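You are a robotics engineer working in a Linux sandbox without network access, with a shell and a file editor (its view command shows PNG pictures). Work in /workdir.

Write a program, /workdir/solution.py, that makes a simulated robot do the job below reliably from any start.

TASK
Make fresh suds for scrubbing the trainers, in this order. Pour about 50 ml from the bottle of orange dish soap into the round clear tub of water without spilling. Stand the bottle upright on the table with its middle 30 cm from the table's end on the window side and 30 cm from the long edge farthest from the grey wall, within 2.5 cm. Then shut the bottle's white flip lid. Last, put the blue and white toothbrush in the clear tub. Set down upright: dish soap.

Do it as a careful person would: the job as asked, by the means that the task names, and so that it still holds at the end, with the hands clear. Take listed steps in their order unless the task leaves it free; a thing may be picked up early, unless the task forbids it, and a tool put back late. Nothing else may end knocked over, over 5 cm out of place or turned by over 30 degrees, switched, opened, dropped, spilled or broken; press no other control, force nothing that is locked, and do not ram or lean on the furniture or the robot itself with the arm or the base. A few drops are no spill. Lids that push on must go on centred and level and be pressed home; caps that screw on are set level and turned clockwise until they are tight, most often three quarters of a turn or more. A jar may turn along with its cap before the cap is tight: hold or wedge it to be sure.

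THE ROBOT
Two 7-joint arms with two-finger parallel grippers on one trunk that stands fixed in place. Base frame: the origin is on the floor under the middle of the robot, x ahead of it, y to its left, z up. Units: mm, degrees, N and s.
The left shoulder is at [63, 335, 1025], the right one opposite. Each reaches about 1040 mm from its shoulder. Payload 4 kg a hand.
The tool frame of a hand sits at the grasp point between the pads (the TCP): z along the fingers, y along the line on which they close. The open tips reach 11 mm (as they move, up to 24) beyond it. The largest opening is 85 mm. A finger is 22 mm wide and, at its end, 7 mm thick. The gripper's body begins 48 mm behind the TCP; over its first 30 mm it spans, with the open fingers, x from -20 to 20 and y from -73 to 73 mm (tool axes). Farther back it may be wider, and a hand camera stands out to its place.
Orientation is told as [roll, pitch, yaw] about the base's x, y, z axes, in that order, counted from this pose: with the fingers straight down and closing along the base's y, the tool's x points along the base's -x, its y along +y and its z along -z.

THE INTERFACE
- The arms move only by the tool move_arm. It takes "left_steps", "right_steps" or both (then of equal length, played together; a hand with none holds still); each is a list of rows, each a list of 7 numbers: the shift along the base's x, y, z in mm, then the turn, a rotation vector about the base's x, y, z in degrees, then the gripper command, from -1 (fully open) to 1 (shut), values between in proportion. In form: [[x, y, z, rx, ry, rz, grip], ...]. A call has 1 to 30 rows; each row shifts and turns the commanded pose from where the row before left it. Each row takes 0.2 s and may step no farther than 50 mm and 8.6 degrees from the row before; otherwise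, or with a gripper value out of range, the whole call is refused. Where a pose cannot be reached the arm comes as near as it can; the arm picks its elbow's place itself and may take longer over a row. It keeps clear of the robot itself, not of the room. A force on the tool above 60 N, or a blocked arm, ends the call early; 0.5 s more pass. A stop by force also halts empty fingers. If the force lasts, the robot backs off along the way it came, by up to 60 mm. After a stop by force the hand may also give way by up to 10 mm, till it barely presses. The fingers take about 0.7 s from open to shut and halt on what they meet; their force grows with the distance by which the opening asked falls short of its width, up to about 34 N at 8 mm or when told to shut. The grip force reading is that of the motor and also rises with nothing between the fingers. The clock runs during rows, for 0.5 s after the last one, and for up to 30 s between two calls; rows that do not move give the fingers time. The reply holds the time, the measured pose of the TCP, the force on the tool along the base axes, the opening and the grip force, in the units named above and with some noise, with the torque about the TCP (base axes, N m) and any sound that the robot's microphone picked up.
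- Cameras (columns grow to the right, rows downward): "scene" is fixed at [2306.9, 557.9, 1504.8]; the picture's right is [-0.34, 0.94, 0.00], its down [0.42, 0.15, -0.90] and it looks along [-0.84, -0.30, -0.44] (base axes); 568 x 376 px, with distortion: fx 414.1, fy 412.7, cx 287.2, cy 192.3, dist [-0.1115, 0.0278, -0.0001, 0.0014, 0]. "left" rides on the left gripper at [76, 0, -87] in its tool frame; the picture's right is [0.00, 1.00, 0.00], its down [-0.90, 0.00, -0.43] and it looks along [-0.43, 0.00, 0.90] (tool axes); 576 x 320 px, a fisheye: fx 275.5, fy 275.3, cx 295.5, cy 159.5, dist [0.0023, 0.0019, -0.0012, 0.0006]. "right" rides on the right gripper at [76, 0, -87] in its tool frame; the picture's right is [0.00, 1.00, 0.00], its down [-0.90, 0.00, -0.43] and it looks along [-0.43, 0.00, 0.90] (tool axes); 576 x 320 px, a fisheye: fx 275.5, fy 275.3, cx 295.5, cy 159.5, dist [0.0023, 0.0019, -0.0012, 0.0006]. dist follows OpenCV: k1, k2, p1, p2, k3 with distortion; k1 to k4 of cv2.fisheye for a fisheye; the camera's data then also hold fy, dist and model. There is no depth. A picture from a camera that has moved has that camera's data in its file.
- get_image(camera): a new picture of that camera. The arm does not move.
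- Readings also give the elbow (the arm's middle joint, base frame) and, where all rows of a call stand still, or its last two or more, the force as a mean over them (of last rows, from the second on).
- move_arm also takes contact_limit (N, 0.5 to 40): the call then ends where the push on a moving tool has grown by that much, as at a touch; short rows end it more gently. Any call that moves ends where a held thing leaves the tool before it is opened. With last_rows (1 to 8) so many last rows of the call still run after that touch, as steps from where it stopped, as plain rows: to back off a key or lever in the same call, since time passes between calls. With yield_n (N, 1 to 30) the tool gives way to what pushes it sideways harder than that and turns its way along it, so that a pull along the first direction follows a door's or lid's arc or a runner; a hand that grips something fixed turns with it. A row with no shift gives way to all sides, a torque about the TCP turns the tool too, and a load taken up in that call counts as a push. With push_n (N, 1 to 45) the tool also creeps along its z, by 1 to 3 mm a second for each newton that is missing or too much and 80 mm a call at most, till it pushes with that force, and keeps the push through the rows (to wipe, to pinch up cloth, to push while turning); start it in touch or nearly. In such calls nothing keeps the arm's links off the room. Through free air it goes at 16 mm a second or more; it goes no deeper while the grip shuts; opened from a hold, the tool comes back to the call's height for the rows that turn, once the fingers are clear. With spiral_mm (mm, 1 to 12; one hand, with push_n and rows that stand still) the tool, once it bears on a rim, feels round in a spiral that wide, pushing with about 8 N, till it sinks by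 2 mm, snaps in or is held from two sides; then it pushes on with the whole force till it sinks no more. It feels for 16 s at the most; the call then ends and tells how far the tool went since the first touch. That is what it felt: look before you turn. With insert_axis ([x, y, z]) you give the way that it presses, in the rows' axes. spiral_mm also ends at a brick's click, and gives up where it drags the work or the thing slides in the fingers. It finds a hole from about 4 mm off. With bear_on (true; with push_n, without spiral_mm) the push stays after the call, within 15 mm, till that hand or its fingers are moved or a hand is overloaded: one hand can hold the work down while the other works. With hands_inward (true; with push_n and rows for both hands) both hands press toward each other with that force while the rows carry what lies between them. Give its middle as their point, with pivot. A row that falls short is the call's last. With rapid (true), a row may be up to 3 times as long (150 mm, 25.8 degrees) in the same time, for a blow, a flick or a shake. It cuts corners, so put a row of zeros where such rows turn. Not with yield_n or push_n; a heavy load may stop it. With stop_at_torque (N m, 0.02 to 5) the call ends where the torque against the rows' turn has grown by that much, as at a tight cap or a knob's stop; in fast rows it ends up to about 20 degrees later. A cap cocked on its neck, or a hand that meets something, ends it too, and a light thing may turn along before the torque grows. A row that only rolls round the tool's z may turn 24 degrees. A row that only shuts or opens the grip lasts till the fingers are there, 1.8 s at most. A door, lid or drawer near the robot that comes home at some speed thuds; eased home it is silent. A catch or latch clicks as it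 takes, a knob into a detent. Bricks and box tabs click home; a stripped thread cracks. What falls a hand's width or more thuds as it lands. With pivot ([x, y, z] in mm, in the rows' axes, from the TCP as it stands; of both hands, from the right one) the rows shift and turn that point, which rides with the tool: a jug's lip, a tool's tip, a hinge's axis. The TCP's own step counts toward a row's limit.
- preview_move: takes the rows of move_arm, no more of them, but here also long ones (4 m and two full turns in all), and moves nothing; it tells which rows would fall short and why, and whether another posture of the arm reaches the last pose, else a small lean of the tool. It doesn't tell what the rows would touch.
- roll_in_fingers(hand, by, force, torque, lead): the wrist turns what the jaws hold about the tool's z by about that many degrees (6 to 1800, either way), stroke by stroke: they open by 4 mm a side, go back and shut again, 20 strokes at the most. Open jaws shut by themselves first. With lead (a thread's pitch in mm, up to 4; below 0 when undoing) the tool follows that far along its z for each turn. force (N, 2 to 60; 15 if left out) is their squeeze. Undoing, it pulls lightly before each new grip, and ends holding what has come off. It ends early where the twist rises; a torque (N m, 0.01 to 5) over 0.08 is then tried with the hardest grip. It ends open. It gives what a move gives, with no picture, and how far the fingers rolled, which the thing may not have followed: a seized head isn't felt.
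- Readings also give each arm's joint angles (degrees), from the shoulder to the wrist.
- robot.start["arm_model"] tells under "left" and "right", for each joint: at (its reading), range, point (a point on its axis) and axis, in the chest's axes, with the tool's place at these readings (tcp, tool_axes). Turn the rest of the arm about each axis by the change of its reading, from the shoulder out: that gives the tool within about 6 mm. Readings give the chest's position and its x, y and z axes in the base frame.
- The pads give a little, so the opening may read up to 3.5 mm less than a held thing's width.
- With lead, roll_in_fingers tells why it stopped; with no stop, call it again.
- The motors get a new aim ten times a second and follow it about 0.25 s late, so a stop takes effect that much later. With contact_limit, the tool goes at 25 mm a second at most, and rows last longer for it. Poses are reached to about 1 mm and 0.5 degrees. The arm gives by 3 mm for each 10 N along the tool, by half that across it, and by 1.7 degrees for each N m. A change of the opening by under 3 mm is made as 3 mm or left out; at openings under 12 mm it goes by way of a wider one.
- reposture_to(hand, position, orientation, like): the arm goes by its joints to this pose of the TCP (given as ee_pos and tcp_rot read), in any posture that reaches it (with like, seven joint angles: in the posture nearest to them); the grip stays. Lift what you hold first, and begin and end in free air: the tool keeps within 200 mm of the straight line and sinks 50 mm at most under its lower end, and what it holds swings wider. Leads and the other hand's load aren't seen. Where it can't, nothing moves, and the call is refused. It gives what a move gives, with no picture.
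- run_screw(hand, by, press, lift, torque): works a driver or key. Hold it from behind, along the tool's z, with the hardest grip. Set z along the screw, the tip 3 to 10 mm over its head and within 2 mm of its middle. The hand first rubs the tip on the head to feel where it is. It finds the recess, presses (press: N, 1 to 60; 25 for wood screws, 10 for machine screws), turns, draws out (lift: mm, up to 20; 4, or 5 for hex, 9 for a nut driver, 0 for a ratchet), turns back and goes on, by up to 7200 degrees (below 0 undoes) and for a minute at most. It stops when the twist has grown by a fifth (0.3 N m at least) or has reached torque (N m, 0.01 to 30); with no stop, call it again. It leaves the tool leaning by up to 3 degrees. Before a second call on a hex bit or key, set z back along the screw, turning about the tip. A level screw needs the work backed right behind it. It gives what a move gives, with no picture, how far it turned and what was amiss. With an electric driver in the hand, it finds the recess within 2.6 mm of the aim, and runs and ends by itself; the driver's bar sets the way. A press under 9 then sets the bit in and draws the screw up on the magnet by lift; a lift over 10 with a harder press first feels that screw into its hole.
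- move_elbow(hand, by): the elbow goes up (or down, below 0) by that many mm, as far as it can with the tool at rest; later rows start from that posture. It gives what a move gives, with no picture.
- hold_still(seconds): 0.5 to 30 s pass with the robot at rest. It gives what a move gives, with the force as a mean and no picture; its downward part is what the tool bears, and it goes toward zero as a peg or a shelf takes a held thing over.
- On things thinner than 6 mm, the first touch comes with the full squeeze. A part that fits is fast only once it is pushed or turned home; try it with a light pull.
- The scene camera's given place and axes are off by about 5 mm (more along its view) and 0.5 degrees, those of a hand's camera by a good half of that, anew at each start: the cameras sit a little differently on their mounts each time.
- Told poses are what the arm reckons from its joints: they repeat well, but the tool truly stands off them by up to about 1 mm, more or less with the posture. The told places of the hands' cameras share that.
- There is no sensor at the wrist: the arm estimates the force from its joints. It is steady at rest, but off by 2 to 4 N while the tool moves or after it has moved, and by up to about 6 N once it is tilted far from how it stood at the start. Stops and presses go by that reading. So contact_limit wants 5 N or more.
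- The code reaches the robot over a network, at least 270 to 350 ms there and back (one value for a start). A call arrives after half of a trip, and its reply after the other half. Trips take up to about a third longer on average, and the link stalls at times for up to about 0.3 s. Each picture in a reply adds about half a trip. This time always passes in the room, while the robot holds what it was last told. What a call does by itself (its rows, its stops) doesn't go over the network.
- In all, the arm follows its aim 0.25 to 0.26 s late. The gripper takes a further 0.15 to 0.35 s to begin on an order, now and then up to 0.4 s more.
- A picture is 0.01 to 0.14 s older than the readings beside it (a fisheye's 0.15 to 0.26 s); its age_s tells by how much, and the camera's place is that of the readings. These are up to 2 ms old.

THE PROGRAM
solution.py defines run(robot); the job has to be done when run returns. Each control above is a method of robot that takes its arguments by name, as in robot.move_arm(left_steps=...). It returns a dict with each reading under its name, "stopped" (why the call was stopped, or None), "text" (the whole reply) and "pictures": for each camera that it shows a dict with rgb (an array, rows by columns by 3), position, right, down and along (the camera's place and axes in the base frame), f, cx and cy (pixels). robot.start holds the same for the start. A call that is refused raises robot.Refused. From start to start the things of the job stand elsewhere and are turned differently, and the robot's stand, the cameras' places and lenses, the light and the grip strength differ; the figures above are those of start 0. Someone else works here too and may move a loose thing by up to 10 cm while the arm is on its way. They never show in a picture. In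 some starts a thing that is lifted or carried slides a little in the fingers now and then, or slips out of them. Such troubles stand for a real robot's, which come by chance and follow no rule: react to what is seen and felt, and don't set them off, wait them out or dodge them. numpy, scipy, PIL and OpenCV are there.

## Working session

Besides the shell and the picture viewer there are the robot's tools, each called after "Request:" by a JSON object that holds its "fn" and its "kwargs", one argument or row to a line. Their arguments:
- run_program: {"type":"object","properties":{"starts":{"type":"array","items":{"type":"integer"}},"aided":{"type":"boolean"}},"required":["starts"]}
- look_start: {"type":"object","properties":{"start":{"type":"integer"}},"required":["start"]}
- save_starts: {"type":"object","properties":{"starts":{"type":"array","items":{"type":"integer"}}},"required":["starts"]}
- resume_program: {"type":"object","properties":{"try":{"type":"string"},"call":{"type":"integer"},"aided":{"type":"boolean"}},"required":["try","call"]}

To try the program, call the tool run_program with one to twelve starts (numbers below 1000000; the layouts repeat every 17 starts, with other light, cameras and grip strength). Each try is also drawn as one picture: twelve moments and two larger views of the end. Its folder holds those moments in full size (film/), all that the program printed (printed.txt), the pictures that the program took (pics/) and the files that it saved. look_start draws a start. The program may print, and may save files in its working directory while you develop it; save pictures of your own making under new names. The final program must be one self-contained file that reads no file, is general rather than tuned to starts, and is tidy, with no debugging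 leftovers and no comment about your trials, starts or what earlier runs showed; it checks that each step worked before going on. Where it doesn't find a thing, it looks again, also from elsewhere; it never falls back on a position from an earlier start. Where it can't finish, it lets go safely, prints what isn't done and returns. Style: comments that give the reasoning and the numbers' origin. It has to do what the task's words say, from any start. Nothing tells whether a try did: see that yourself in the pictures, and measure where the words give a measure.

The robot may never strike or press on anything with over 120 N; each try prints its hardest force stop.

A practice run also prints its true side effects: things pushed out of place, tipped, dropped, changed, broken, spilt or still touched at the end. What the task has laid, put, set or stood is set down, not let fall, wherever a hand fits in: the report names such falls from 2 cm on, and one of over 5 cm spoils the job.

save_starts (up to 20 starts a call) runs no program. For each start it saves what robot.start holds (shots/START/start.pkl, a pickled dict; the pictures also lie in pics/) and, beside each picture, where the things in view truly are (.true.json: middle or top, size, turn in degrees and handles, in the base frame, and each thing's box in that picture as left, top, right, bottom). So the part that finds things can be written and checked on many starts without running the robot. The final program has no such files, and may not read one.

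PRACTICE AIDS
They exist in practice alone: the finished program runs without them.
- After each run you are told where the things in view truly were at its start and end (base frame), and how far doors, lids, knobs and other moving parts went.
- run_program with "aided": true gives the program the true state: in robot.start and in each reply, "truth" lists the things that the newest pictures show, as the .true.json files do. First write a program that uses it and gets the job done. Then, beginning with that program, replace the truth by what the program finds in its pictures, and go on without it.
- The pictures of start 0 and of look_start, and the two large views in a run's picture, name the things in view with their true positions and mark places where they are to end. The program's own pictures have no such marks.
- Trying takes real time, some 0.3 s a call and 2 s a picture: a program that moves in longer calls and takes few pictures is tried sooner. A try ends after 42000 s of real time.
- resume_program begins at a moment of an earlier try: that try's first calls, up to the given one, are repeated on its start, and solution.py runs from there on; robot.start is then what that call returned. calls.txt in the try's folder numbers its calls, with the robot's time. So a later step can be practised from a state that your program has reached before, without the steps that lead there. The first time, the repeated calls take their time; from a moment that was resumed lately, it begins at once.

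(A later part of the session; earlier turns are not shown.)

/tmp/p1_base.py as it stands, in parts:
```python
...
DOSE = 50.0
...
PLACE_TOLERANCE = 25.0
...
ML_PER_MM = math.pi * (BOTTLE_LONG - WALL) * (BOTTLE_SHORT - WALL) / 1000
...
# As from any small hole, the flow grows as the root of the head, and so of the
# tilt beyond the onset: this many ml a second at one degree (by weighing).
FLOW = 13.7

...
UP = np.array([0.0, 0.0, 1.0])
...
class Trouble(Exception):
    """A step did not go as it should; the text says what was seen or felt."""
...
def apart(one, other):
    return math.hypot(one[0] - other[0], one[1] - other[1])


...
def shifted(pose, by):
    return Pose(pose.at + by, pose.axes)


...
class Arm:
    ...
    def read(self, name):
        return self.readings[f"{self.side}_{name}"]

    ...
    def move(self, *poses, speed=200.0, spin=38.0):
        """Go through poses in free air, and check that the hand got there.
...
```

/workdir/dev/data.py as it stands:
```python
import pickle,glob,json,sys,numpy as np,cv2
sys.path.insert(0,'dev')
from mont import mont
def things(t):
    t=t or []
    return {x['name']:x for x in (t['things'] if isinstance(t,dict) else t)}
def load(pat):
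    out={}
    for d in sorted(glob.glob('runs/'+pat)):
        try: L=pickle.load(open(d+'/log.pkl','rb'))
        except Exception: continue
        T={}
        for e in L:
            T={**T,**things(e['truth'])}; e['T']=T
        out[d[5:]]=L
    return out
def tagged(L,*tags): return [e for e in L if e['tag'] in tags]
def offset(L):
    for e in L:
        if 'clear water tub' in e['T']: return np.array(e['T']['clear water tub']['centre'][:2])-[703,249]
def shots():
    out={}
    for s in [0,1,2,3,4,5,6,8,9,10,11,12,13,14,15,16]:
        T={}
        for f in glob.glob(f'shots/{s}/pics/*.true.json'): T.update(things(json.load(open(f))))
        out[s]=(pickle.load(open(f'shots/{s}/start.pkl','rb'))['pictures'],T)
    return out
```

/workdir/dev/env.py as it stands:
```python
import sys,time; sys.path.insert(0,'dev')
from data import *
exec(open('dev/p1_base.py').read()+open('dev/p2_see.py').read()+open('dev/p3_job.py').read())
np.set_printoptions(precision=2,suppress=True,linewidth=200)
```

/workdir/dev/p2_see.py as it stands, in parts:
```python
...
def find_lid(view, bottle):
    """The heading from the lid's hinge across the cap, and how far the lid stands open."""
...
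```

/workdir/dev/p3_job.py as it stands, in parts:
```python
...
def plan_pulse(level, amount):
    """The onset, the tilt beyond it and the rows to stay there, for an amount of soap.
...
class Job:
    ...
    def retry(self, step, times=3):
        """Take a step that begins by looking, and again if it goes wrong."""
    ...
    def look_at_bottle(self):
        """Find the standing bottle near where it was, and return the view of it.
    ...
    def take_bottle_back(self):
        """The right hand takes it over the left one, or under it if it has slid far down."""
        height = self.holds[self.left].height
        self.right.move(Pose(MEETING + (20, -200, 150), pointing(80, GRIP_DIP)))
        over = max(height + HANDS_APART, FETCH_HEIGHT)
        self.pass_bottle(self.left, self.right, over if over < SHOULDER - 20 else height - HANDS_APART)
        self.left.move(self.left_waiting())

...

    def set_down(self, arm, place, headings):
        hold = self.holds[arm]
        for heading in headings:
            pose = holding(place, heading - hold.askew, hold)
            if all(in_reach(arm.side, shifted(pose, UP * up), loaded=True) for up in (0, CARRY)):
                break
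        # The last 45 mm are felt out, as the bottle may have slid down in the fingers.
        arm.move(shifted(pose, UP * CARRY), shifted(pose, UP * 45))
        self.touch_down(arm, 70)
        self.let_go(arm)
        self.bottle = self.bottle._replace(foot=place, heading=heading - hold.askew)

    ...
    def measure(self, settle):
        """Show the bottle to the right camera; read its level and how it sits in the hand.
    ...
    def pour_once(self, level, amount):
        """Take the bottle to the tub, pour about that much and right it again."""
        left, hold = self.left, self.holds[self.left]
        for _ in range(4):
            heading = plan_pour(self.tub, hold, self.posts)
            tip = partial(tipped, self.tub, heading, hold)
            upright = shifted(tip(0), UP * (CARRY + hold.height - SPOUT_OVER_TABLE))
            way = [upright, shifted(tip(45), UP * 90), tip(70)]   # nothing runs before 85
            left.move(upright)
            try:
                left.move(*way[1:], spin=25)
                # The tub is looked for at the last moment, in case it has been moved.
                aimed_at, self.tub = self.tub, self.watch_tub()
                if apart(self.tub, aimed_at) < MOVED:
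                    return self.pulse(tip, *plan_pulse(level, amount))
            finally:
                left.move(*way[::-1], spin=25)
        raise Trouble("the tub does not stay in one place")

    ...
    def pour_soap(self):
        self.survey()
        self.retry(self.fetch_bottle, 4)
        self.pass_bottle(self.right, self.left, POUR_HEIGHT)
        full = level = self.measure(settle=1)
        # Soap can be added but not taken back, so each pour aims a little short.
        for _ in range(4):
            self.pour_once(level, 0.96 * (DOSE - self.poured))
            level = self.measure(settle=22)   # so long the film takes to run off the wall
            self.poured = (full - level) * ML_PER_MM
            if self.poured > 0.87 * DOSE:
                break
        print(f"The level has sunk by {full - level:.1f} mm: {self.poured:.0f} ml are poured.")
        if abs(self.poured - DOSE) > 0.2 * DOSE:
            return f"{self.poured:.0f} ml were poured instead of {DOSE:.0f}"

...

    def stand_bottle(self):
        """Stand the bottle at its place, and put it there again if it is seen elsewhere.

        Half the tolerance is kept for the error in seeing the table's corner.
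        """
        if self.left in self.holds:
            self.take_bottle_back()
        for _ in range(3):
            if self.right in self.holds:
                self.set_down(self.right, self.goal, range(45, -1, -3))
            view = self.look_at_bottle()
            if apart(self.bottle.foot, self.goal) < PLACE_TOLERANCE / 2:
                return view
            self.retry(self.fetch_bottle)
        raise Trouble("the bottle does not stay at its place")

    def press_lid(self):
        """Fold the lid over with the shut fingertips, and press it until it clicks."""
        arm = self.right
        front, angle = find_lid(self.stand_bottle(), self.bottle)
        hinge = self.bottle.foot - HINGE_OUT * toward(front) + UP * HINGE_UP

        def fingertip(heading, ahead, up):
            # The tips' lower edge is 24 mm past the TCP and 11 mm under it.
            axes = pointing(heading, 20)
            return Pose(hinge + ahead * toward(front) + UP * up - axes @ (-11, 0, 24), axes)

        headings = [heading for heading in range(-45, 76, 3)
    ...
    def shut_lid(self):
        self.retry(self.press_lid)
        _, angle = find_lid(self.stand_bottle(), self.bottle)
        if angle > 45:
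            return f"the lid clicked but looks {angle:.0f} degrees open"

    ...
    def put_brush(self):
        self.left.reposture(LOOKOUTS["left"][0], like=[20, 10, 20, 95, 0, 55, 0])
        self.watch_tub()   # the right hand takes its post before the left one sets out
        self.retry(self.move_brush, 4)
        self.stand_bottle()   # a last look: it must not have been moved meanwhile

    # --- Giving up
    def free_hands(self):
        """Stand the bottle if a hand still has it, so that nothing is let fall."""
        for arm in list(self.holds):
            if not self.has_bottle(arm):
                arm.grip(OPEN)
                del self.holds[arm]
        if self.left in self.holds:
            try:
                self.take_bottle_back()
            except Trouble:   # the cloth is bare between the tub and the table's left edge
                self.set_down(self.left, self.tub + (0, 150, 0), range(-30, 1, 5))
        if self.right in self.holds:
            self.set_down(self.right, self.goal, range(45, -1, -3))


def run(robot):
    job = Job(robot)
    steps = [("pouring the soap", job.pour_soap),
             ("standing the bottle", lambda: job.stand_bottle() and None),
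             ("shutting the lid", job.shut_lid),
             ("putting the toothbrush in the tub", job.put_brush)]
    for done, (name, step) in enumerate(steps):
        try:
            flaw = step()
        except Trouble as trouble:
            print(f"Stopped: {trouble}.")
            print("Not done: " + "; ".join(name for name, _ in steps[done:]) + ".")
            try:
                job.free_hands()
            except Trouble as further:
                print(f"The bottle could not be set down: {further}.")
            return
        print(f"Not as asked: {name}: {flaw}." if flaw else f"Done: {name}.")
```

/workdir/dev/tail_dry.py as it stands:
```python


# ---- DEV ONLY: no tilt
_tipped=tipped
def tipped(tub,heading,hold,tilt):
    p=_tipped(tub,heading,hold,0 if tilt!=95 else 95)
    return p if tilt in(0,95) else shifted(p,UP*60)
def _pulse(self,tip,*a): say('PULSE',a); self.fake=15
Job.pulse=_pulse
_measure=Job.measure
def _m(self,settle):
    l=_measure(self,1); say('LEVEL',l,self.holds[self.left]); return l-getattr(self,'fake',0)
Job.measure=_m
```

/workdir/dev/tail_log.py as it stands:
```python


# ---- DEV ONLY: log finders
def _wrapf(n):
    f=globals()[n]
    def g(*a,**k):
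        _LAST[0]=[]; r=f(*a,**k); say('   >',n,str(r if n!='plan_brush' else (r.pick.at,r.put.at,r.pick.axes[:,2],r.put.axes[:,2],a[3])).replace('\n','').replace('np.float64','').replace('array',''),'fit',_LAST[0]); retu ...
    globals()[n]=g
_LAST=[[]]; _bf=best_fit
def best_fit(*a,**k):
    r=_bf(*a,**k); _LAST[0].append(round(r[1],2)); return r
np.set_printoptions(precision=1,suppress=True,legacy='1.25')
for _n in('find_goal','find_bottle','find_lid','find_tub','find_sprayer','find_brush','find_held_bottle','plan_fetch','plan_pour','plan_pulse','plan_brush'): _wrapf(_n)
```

View /workdir/dev/m.jpg

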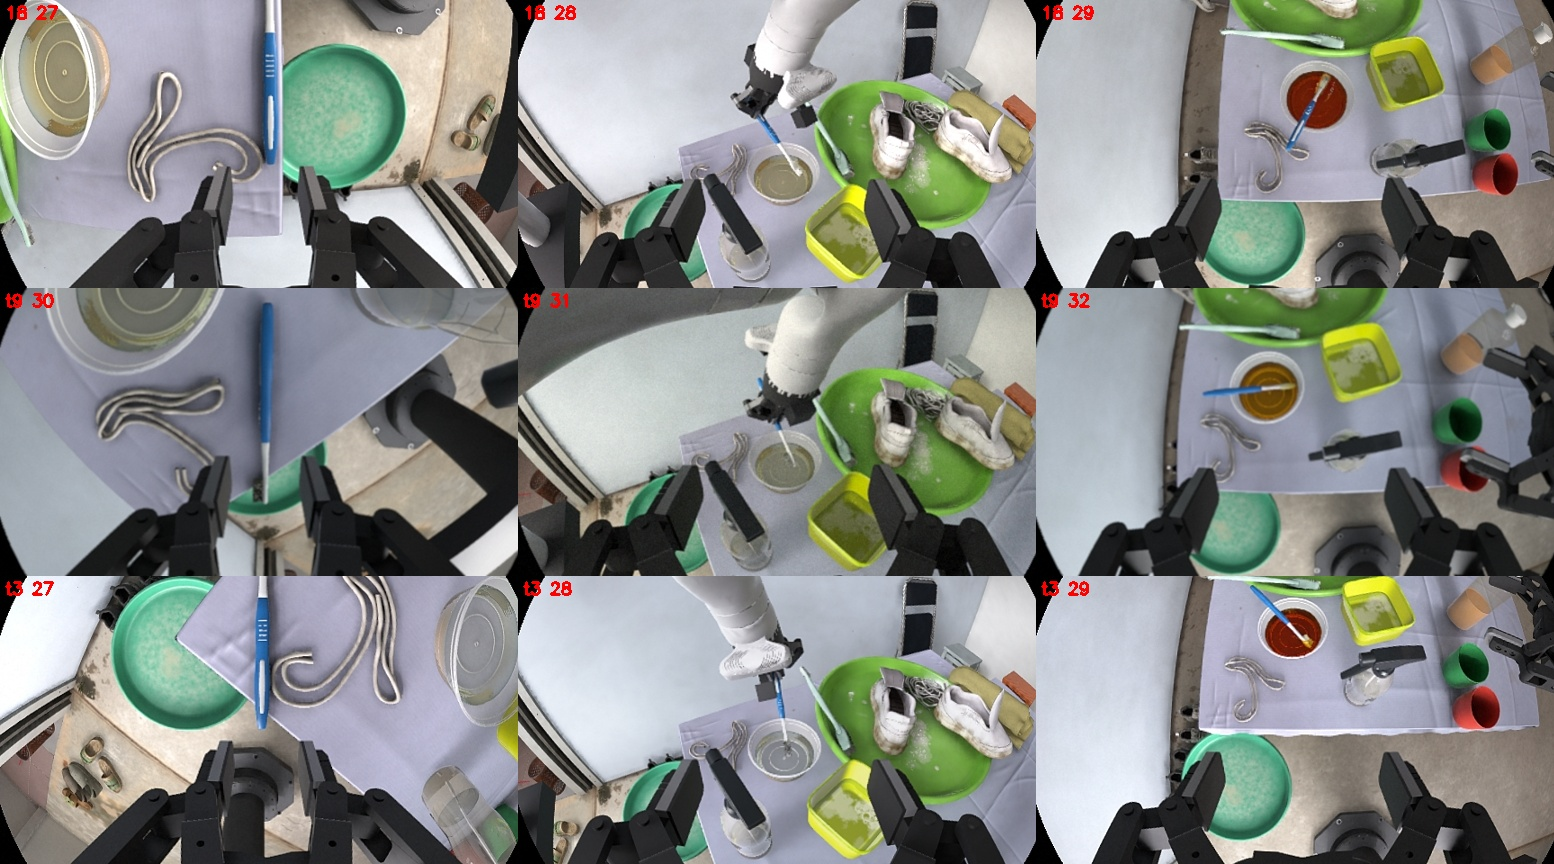

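```bash
cd /workdir && python3 - <<'E'
exec(open('dev/env.py').read())
for n,L in load('01[2345]*').items():
    out=[]
    for name in ('dish soap bottle','blue toothbrush','clear water tub','clear water sprayer','red brush pot','green brush pot','yellow soap tub'):
        seq=[]
        for i,e in enumerate(L):
            t=things(e['truth']).get(name)
            if not t: continue
            c=np.array(t['centre'])
            if name=='dish soap bottle' and c[2]>860 or name=='blue toothbrush' and c[2]>740: break
            seq.append((i,c))
        for (i,a),(j,b) in zip(seq,seq[1:]):
            if np.linalg.norm(a-b)>6: out.append((name,j,L[j]['tag'][-30:],(b-a).round().tolist()))
    if out: print(n,out)
E
python3 - <<'E'
s=open('/workdir/dev/p3_job.py').read()
def rep(a,b):
    global s
    assert s.count(a)==1,(s.count(a),a)
    s=s.replace(a,b)
rep('''        # Soap can be added but not taken back, so each pour aims a little short.
        for _ in range(4):
            self.pour_once(level, 0.96 * (DOSE - self.poured))
            level = self.measure(settle=22)   # so long the film takes to run off the wall
            self.poured = (full - level) * ML_PER_MM
            if self.poured > 0.87 * DOSE:
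                break
''','''        # Soap can be added but not taken back. So no pour is meant to give over three
        # quarters of the dose, which leaves room for soap that runs a third faster.
        for _ in range(4):
            self.pour_once(level, min(DOSE - self.poured, 0.75 * DOSE))
            level = self.measure(settle=8)   # the film has to run off the wall first
            self.poured = (full - level) * ML_PER_MM
            if self.poured > 0.9 * DOSE:
                break
''')
open('/workdir/dev/p3_job.py','w').write(s)
s=open('/workdir/dev/p1_base.py').read()
rep('''this many ml a second at one degree (by weighing).
FLOW = 13.7''','''this many ml a second at one degree, as measured.
FLOW = 11.1''')
open('/workdir/dev/p1_base.py','w').write(s)
E
python3 - <<'E'
import os; os.chdir('/workdir')
exec(open('dev/env.py').read())
for a in (37.5,20,15,12,10,8,5): print(a,np.round(plan_pulse(105,a),1))
E
```

```text
013_start23 [('blue toothbrush', 19, 'h/retry/move_brush/search/look', [13.0, 14.0, -1.0])]
013_start33 [('blue toothbrush', 19, 'h/retry/move_brush/search/look', [-12.0, 40.0, -1.0])]
015_start9 [('blue toothbrush', 28, 'h/retry/move_brush/search/look', [5.0, 4.0, -2.0])]
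37.5 [91.4  5.9  6. ]
20 [91.4  4.7  3. ]
15 [91.4  4.4  2. ]
12 [91.4  5.7  1. ]
10 [91.4  4.   1. ]
8 [91.4  7.8  0. ]
5 [91.4  3.1  0. ]
```

```bash
cd /workdir && python3 - <<'E'
import re,glob,collections,numpy as np
F=collections.defaultdict(list)
for f in sorted(glob.glob('runs/01[345]*/dbg.txt')):
    tag=''
    for l in open(f):
        m=re.match(r'#\d+ \[\d+\] PIC \d+ (\w+) (\S+)',l)
        if m: tag=m[1]+' '+'/'.join(m[2].split('/')[-3:-1])
        m=re.match(r'   > (find_\w+) (.*) fit (\[.*\])',l)
        if m:
            v=eval(m[3])
            if m[1]=='find_lid':
                a=float(m[2].strip('()').split(',')[1]); F['lid open' if a>45 else 'lid shut'].append((round(abs(v[0]-v[1]),2),round(a),max(v))); continue
            F[m[1]+' '+tag].append(max(v[2:]) if m[1]=='find_brush' else v[-1])
for k,v in F.items():
    v=sorted(v); print(k,len(v),v[:4],v[-1])
print(sorted(x[1] for x in F['lid open']),sorted(x[1] for x in F['lid shut']))
E
python3 - <<'E'
s=open('/workdir/dev/p3_job.py').read()
def rep(a,b):
    global s
    assert s.count(a)==1,(s.count(a),a)
    s=s.replace(a,b)
rep('''            way = [upright, shifted(tip(45), UP * 90), tip(70)]   # nothing runs before 85
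            left.move(upright)
            try:
                left.move(*way[1:], spin=25)
''','''            halfway = shifted(tip(45), UP * 90)
            left.move(upright)
            try:
                left.move(halfway, tip(70), spin=25)   # nothing runs before 85
''')
rep("left.move(*way[::-1], spin=25)","left.move(halfway, upright, spin=25)")
rep(s[s.index("    def stand_bottle(self):"):s.index("    def press_lid")],'''    def view_of_bottle_in_place(self, share=0.7):
        """See that the bottle is at its place, and put it there again if it is not.

        It may be off by a share of the tolerance; the rest is kept for the error in
        seeing the table's corner.
        """
        for _ in range(3):
            view = self.look_at_bottle()
            if apart(self.bottle.foot, self.goal) < share * PLACE_TOLERANCE:
                return view
            self.retry(self.fetch_bottle)
            self.set_down(self.right, self.goal)
        raise Trouble("the bottle does not stay at its place")

    def stand_bottle(self):
        self.take_bottle_back()
        self.set_down(self.right, self.goal)
        self.view_of_bottle_in_place(share=0.5)   # shutting the lid may nudge it yet

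''')
rep("front, angle = find_lid(self.stand_bottle(), self.bottle)","front, angle = find_lid(self.view_of_bottle_in_place(), self.bottle)")
rep("_, angle = find_lid(self.stand_bottle(), self.bottle)","_, angle = find_lid(self.view_of_bottle_in_place(), self.bottle)")
rep('''        self.stand_bottle()   # a last look: it must not have been moved meanwhile
''','''        self.view_of_bottle_in_place()   # it must not have been moved meanwhile
        self.right.move(shifted(self.right.pose, (-50, 0, 130)))
''')
rep('''    def set_down(self, arm, place, headings):
        hold = self.holds[arm]
        for heading in headings:
''','''    def set_down(self, arm, place):
        """Stand the bottle, with the hand turned as far inward as the loaded arm allows."""
        hold = self.holds[arm]
        for heading in np.linspace(45 if arm is self.right else -45, 0, 16):
''')
rep("self.set_down(self.left, self.tub + (0, 150, 0), range(-30, 1, 5))","self.set_down(self.left, self.tub + (0, 150, 0))")
rep("self.set_down(self.right, self.goal, range(45, -1, -3))","self.set_down(self.right, self.goal)")
rep('''("standing the bottle", lambda: job.stand_bottle() and None),''','''("standing the bottle", job.stand_bottle),''')
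open('/workdir/dev/p3_job.py','w').write(s)
E
```

```text
find_goal right survey/search 26 [0.73, 0.73, 0.8, 0.8] 0.98
find_bottle right survey/search 28 [0.55, 0.55, 0.61, 0.62] 0.76
find_tub left survey/search 26 [0.59, 0.63, 0.64, 0.65] 0.87
find_sprayer left survey/search 26 [0.9, 0.92, 0.92, 0.93] 1.0
find_bottle right look_at_bottle/search 133 [0.69, 0.7, 0.7, 0.7] 0.81
find_bottle right retry/fetch_bottle 28 [0.72, 0.75, 0.75, 0.75] 0.82
find_tub right pour_once/search 15 [0.52, 0.53, 0.55, 0.56] 0.69
lid open 26 [(0.2, 66, 0.47), (0.24, 85, 0.49), (0.27, 68, 0.56), (0.28, 87, 0.6)] (0.55, 92, 0.73)
lid shut 26 [(0.0, 0, 0.26), (0.0, 0, 0.49), (0.0, 0, 0.51), (0.0, 0, 0.58)] (0.05, 5, 0.51)
find_tub left move_brush/search 29 [0.6, 0.63, 0.63, 0.64] 0.91
find_brush left move_brush/search 55 [0.65, 0.7, 0.71, 0.72] 0.85
find_brush left retry/move_brush 29 [0.72, 0.74, 0.74, 0.76] 0.83
find_held_bottle right measure/search 55 [0.46, 0.5, 0.51, 0.51] 0.61
find_tub right watch_tub/search 42 [0.37, 0.39, 0.49, 0.49] 0.73
find_tub right retry/move_brush 6 [0.49, 0.51, 0.53, 0.57] 0.65
[66, 68, 69, 69, 70, 79, 82, 84, 85, 86, 87, 87, 87, 87, 87, 88, 88, 88, 88, 89, 89, 90, 90, 92, 92, 92] [0, 0, 0, 0, 1, 1, 1, 2, 2, 2, 2, 2, 2, 3, 3, 3, 3, 3, 3, 3, 4, 4, 4, 5, 6, 6]
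```

```bash
cd /workdir && cat dev/build.sh && wc -l dev/p*.py
```

```text
#!/bin/sh
cd /workdir
cat dev/p1_base.py > solution.py; printf '\n' >> solution.py; cat dev/p2_see.py dev/p3_job.py >> solution.py
case "$1" in dry) cat dev/tail_dry.py dev/tail_log.py dev/tail_spy.py >> solution.py;; spy) cat dev/tail_pour.py dev/tail_log.py dev/tail_spy.py >> solution.py;; esac
python3 -m py_compile solution.py
  294 dev/p1_base.py
  301 dev/p2_see.py
  592 dev/p3_job.py
 1187 total
```

```bash
cd /workdir && cat dev/p1_base.py
```

```text
"""Make fresh suds: pour the soap, stand the bottle, shut its lid, put the toothbrush in the tub.

The bottle and its place are on the robot's right and the tub is on its left, too
far across for the loaded right arm. So the right hand fetches the bottle and
passes it to the left, which pours while the right hand's camera finds the tub and
reads the soap's level. The right hand takes the bottle back, stands it and shuts
the lid. The left hand then moves the toothbrush.

Every place comes from this run's pictures; only the sizes of the things and of
the robot are known beforehand. Units: mm, degrees, N, s and ml, in the base frame.
A heading is an angle about the vertical, counted from the base's x toward its y.
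"""
import itertools
import math
import warnings
from collections import namedtuple
from functools import partial

import cv2
import numpy as np
from scipy.spatial.transform import Rotation

# --- The task's own figures
DOSE = 50.0
FROM_EDGES = 300.0
PLACE_TOLERANCE = 25.0

# --- Measured sizes of the table and the things; heights count from a thing's foot.
TABLE = 720.0
BOTTLE_LONG, BOTTLE_SHORT = 42.0, 27.0   # half axes of its oval section
WALL = 1.3
SOAP_FLOOR = 5.5                         # the soap shows from here up
SHOULDER = 200.0                         # the wall is straight up to here
ML_PER_MM = math.pi * (BOTTLE_LONG - WALL) * (BOTTLE_SHORT - WALL) / 1000
CAP_RADIUS, CAP_FOOT, SPOUT = 16.5, 226.5, 254.0
HINGE_OUT, HINGE_UP = 18.5, 248.0        # the lid's hinge lies on the oval's long axis
LID_THICKNESS = 10.0
TUB_RIM, TUB_FLOOR, TUB_HEIGHT = 68.0, 50.0, 57.0   # two radii and the height
BRUSH_LENGTH, BRUSH_RADIUS = 184.0, 7.0
BRUSH_BLUE = 125.0                       # from the head's tip to the blue handle's middle
SPRAYER_TOP = 235.0                      # the tallest thing near the job but the bottle

# --- How the soap runs
# Tipped over its broad side, the bottle begins to pour when the soap stands just
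# over the spout. By its shape that takes 0.104 degrees less for each mm of fill.
ONSET_EMPTY, ONSET_PER_MM = 102.3, 0.104
# As from any small hole, the flow grows as the root of the head, and so of the
# tilt beyond the onset: this many ml a second at one degree, as measured.
FLOW = 11.1

# --- The robot
SHOULDERS = {"left": np.array([60.0, 330.0, 1025.0]), "right": np.array([60.0, -330.0, 1025.0])}
WRIST = 310.0                            # from the TCP back to the wrist's middle
REACH = 712.0                            # shoulder to wrist; the straight arm spans 734
LOADED_LEVER = 1280.0                    # a tenth less than the shoulder's motor can hold up
EYE = np.array([76.0, 0.0, -87.0])       # a hand's camera, in the tool frame
EYE_SLANT = 25.5                         # it looks this far toward the fingers
OPENING = 85.0
OPEN, SHUT = -1.0, 1.0
ROW_TIME = 0.2
UP = np.array([0.0, 0.0, 1.0])
FINGERS_DOWN = np.diag([-1.0, 1.0, -1.0])   # the tool's axes at roll = pitch = yaw = 0

# The hand as balls (x, y, z, radius in the tool frame): body, wrist, linkage,
# fingers, camera, camera bracket and the box on the side opposite the camera.
HAND_BALLS = np.array(
    [(0, 0, z, 39) for z in range(-115, -250, -30)] + [(0, 0, -275, 52), (0, 0, -310, 55)]
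    + [(0, y, -70, 27) for y in (-45, 0, 45)] + [(0, y, -30, 20) for y in (-42, 42)]
    + [(0, y, 0, 15) for y in (-32, 32)] + [(81, 0, -101, 21)]
    + [(56, y, -158, 19) for y in (-32, 0, 32)] + [(-45, 0, -102, 24)], float)

Pose = namedtuple("Pose", "at axes")     # the TCP, and the tool's x, y, z as columns


class Trouble(Exception):
    """A step did not go as it should; the text says what was seen or felt."""


# ------------------------------------------------------------------ geometry

def sin(angle):
    return np.sin(np.radians(angle))


def cos(angle):
    return np.cos(np.radians(angle))


def wrap(angle, period=360.0):
    return (angle + period / 2) % period - period / 2


def unit(vector):
    return np.asarray(vector, float) / np.linalg.norm(vector)


def toward(heading):
    return np.array([cos(heading), sin(heading), 0.0])


def heading_of(vector):
    return math.degrees(math.atan2(vector[1], vector[0]))


def above(place, height=0.0):
    """The point that high over the table at a place."""
    return np.array([place[0], place[1], TABLE + height])


def apart(one, other):
    return math.hypot(one[0] - other[0], one[1] - other[1])


def rotation(axis, angle):
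    return Rotation.from_rotvec(unit(axis) * angle, degrees=True).as_matrix()


def turn_between(first, second):
    return Rotation.from_matrix(second @ first.T).as_rotvec(degrees=True)


def tool_axes(x, z):
    return np.column_stack([x, np.cross(z, x), z])


def jaws_for(opening):
    return 1 - 2 * opening / OPENING


def pointing(heading, dip):
    """Fingers along a heading and that far below level, the camera on top."""
    ahead = toward(heading)
    return tool_axes(ahead * sin(dip) + UP * cos(dip), ahead * cos(dip) - UP * sin(dip))


def looking(eye, target, top=UP):
    """The pose that puts the hand's camera at eye, with top at the picture's top."""
    along = unit(np.subtract(target, eye))
    top = unit(top - along * (along @ top))
    axes = tool_axes(top * cos(EYE_SLANT) - along * sin(EYE_SLANT),
                     along * cos(EYE_SLANT) + top * sin(EYE_SLANT))
    return Pose(np.asarray(eye, float) - axes @ EYE, axes)


def shifted(pose, by):
    return Pose(pose.at + by, pose.axes)


def backed(pose, distance):
    return shifted(pose, -distance * pose.axes[:, 2])


def between(first, second, share):
    turn = Rotation.from_rotvec(share * turn_between(first.axes, second.axes), degrees=True)
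    return Pose(first.at + share * (second.at - first.at), turn.as_matrix() @ first.axes)


def gap_between(first, second):
    """How far two poses differ; a degree counts as the 2 mm that it makes across a hand."""
    turn = turn_between(first.axes, second.axes)
    return max(np.linalg.norm(first.at - second.at), 2 * np.linalg.norm(turn))


def in_reach(side, pose, loaded=False):
    """Whether the arm gets to a pose and, loaded with the bottle, can hold it.

    The shoulder bears the arm's own weight, centred near the wrist, and that of
    hand and bottle, which is about three quarters of it.
    """
    shoulder, wrist = SHOULDERS[side], backed(pose, WRIST).at
    lever = apart(wrist, shoulder) + 0.75 * apart(pose.at, shoulder)
    return np.linalg.norm(wrist - shoulder) <= REACH and (not loaded or lever <= LOADED_LEVER)


def hand_balls(side, pose):
    """The hand and the near half of the forearm, which leads toward the shoulder."""
    wrist = backed(pose, WRIST).at
    back = unit(SHOULDERS[side] - wrist)
    forearm = [[*(wrist + back * step), 50 + step / 5] for step in (60, 120, 180)]
    return np.vstack([np.c_[pose.at + HAND_BALLS[:, :3] @ pose.axes.T, HAND_BALLS[:, 3]], forearm])


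def clearance(balls, posts):
    """The least gap between balls and upright posts (x, y, radius, height)."""
    if not len(posts):
        return math.inf
    posts = np.asarray(posts)
    beside = np.linalg.norm(balls[:, None, :2] - posts[:, :2], axis=2) - posts[:, 2]
    over = balls[:, 2:3] - TABLE - posts[:, 3]
    gaps = np.where((beside > 0) & (over > 0), np.hypot(beside, over), np.maximum(beside, over))
    return float((gaps - balls[:, 3:]).min())


# ------------------------------------------------------------------ the arms

class Arm:
    """One arm, told in poses instead of rows. Both arms share the newest readings."""

    def __init__(self, robot, side, readings):
        self.robot, self.side, self.readings = robot, side, readings
        self.jaws = OPEN
        self.heard = ""

    def read(self, name):
        return self.readings[f"{self.side}_{name}"]

    @property
    def pose(self):
        turned = Rotation.from_euler("xyz", self.read("tcp_rot"), degrees=True).as_matrix()
        return Pose(np.array(self.read("ee_pos")), turned @ FINGERS_DOWN)

    def call(self, control, **arguments):
        try:
            reply = getattr(self.robot, control)(**arguments)
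        except self.robot.Refused as refusal:
            raise Trouble(f"the {self.side} arm refused {control}: {refusal}") from None
        self.readings.update(reply)
        self.heard += str(reply.get("heard", ""))
        return reply

    def play(self, rows, **options):
        """Play rows, 30 to a call. Returns why they were stopped, or None."""
        rows = [[*map(float, row), self.jaws] for row in rows]
        for first in range(0, len(rows), 30):
            steps = {f"{self.side}_steps": rows[first:first + 30]}
            stopped = self.call("move_arm", **steps, **options)["stopped"]
            if stopped:
                return stopped
        return None

    def rows_through(self, poses, speed, spin):
        """Straight legs that begin and end gently, so that soap doesn't slosh."""
        rows, last = [], self.pose
        for pose in poses:
            leg = np.r_[pose.at - last.at, turn_between(last.axes, pose.axes)]
            seconds = max(np.linalg.norm(leg[:3]) / speed, np.linalg.norm(leg[3:]) / spin)
            count = max(math.ceil(seconds / ROW_TIME), 1)
            shares = np.ones(count) if count < 4 else np.r_[1, 2, [3] * (count - 2), 2, 1]
            rows += [leg * share for share in shares / shares.sum()]
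            last = pose
        return rows

    def move(self, *poses, speed=200.0, spin=38.0):
        """Go through poses in free air, and check that the hand got there.

        Rows shift the commanded pose. After a press that lies beyond the measured
        one, so a second, short move may be needed.
        """
        stopped = self.play(self.rows_through(poses, speed, spin))
        if not stopped and gap_between(self.pose, poses[-1]) > 2:
            stopped = self.play(self.rows_through(poses[-1:], 40, 10))
        miss = gap_between(self.pose, poses[-1])
        if stopped or miss > 6:
            raise Trouble(f"the {self.side} hand ended {miss:.0f} mm off its aim "
                          f"({stopped or 'not stopped'})")

    def feel(self, shift, force, step=3.0):
        """Creep along a shift until it takes that force. Returns whether it did."""
        count = math.ceil(np.linalg.norm(shift) / step)
        return bool(self.play([np.r_[shift / count, 0, 0, 0]] * count, contact_limit=force))

    def grip(self, jaws):
        """Work the fingers and return their opening."""
        self.jaws = jaws
        self.play([np.zeros(6)])
        return self.read("width")

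    def camera_forward(self):
        """Roll the hanging hand until its last joint is at mid-range.

        That puts the camera on the side away from the shoulder and leaves the
        joint half a turn of play either way.
        """
        model = self.robot.start["arm_model"][self.side]
        sense = np.sign(np.dot(model["axis"][6], model["tool_axes"][2]))
        roll = -sense * self.read("joint angles")[6]
        count = math.ceil(abs(roll) / 20) or 1   # pure rolls may turn 24 degrees a row
        self.play([np.r_[0, 0, 0, self.pose.axes[:, 2] * roll / count]] * count)

    def reposture(self, pose, like):
        with warnings.catch_warnings():          # any of the equal Euler triples will do
            warnings.simplefilter("ignore")
            angles = Rotation.from_matrix(pose.axes @ FINGERS_DOWN).as_euler("xyz", degrees=True)
        self.call("reposture_to", hand=self.side, position=pose.at.tolist(),
                  orientation=angles.tolist(), like=like)
        self.move(pose)

    def wait(self, seconds):
        self.call("hold_still", seconds=seconds)

    def look(self):
        return View(self.call("get_image", camera=self.side)["pictures"][self.side])
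```

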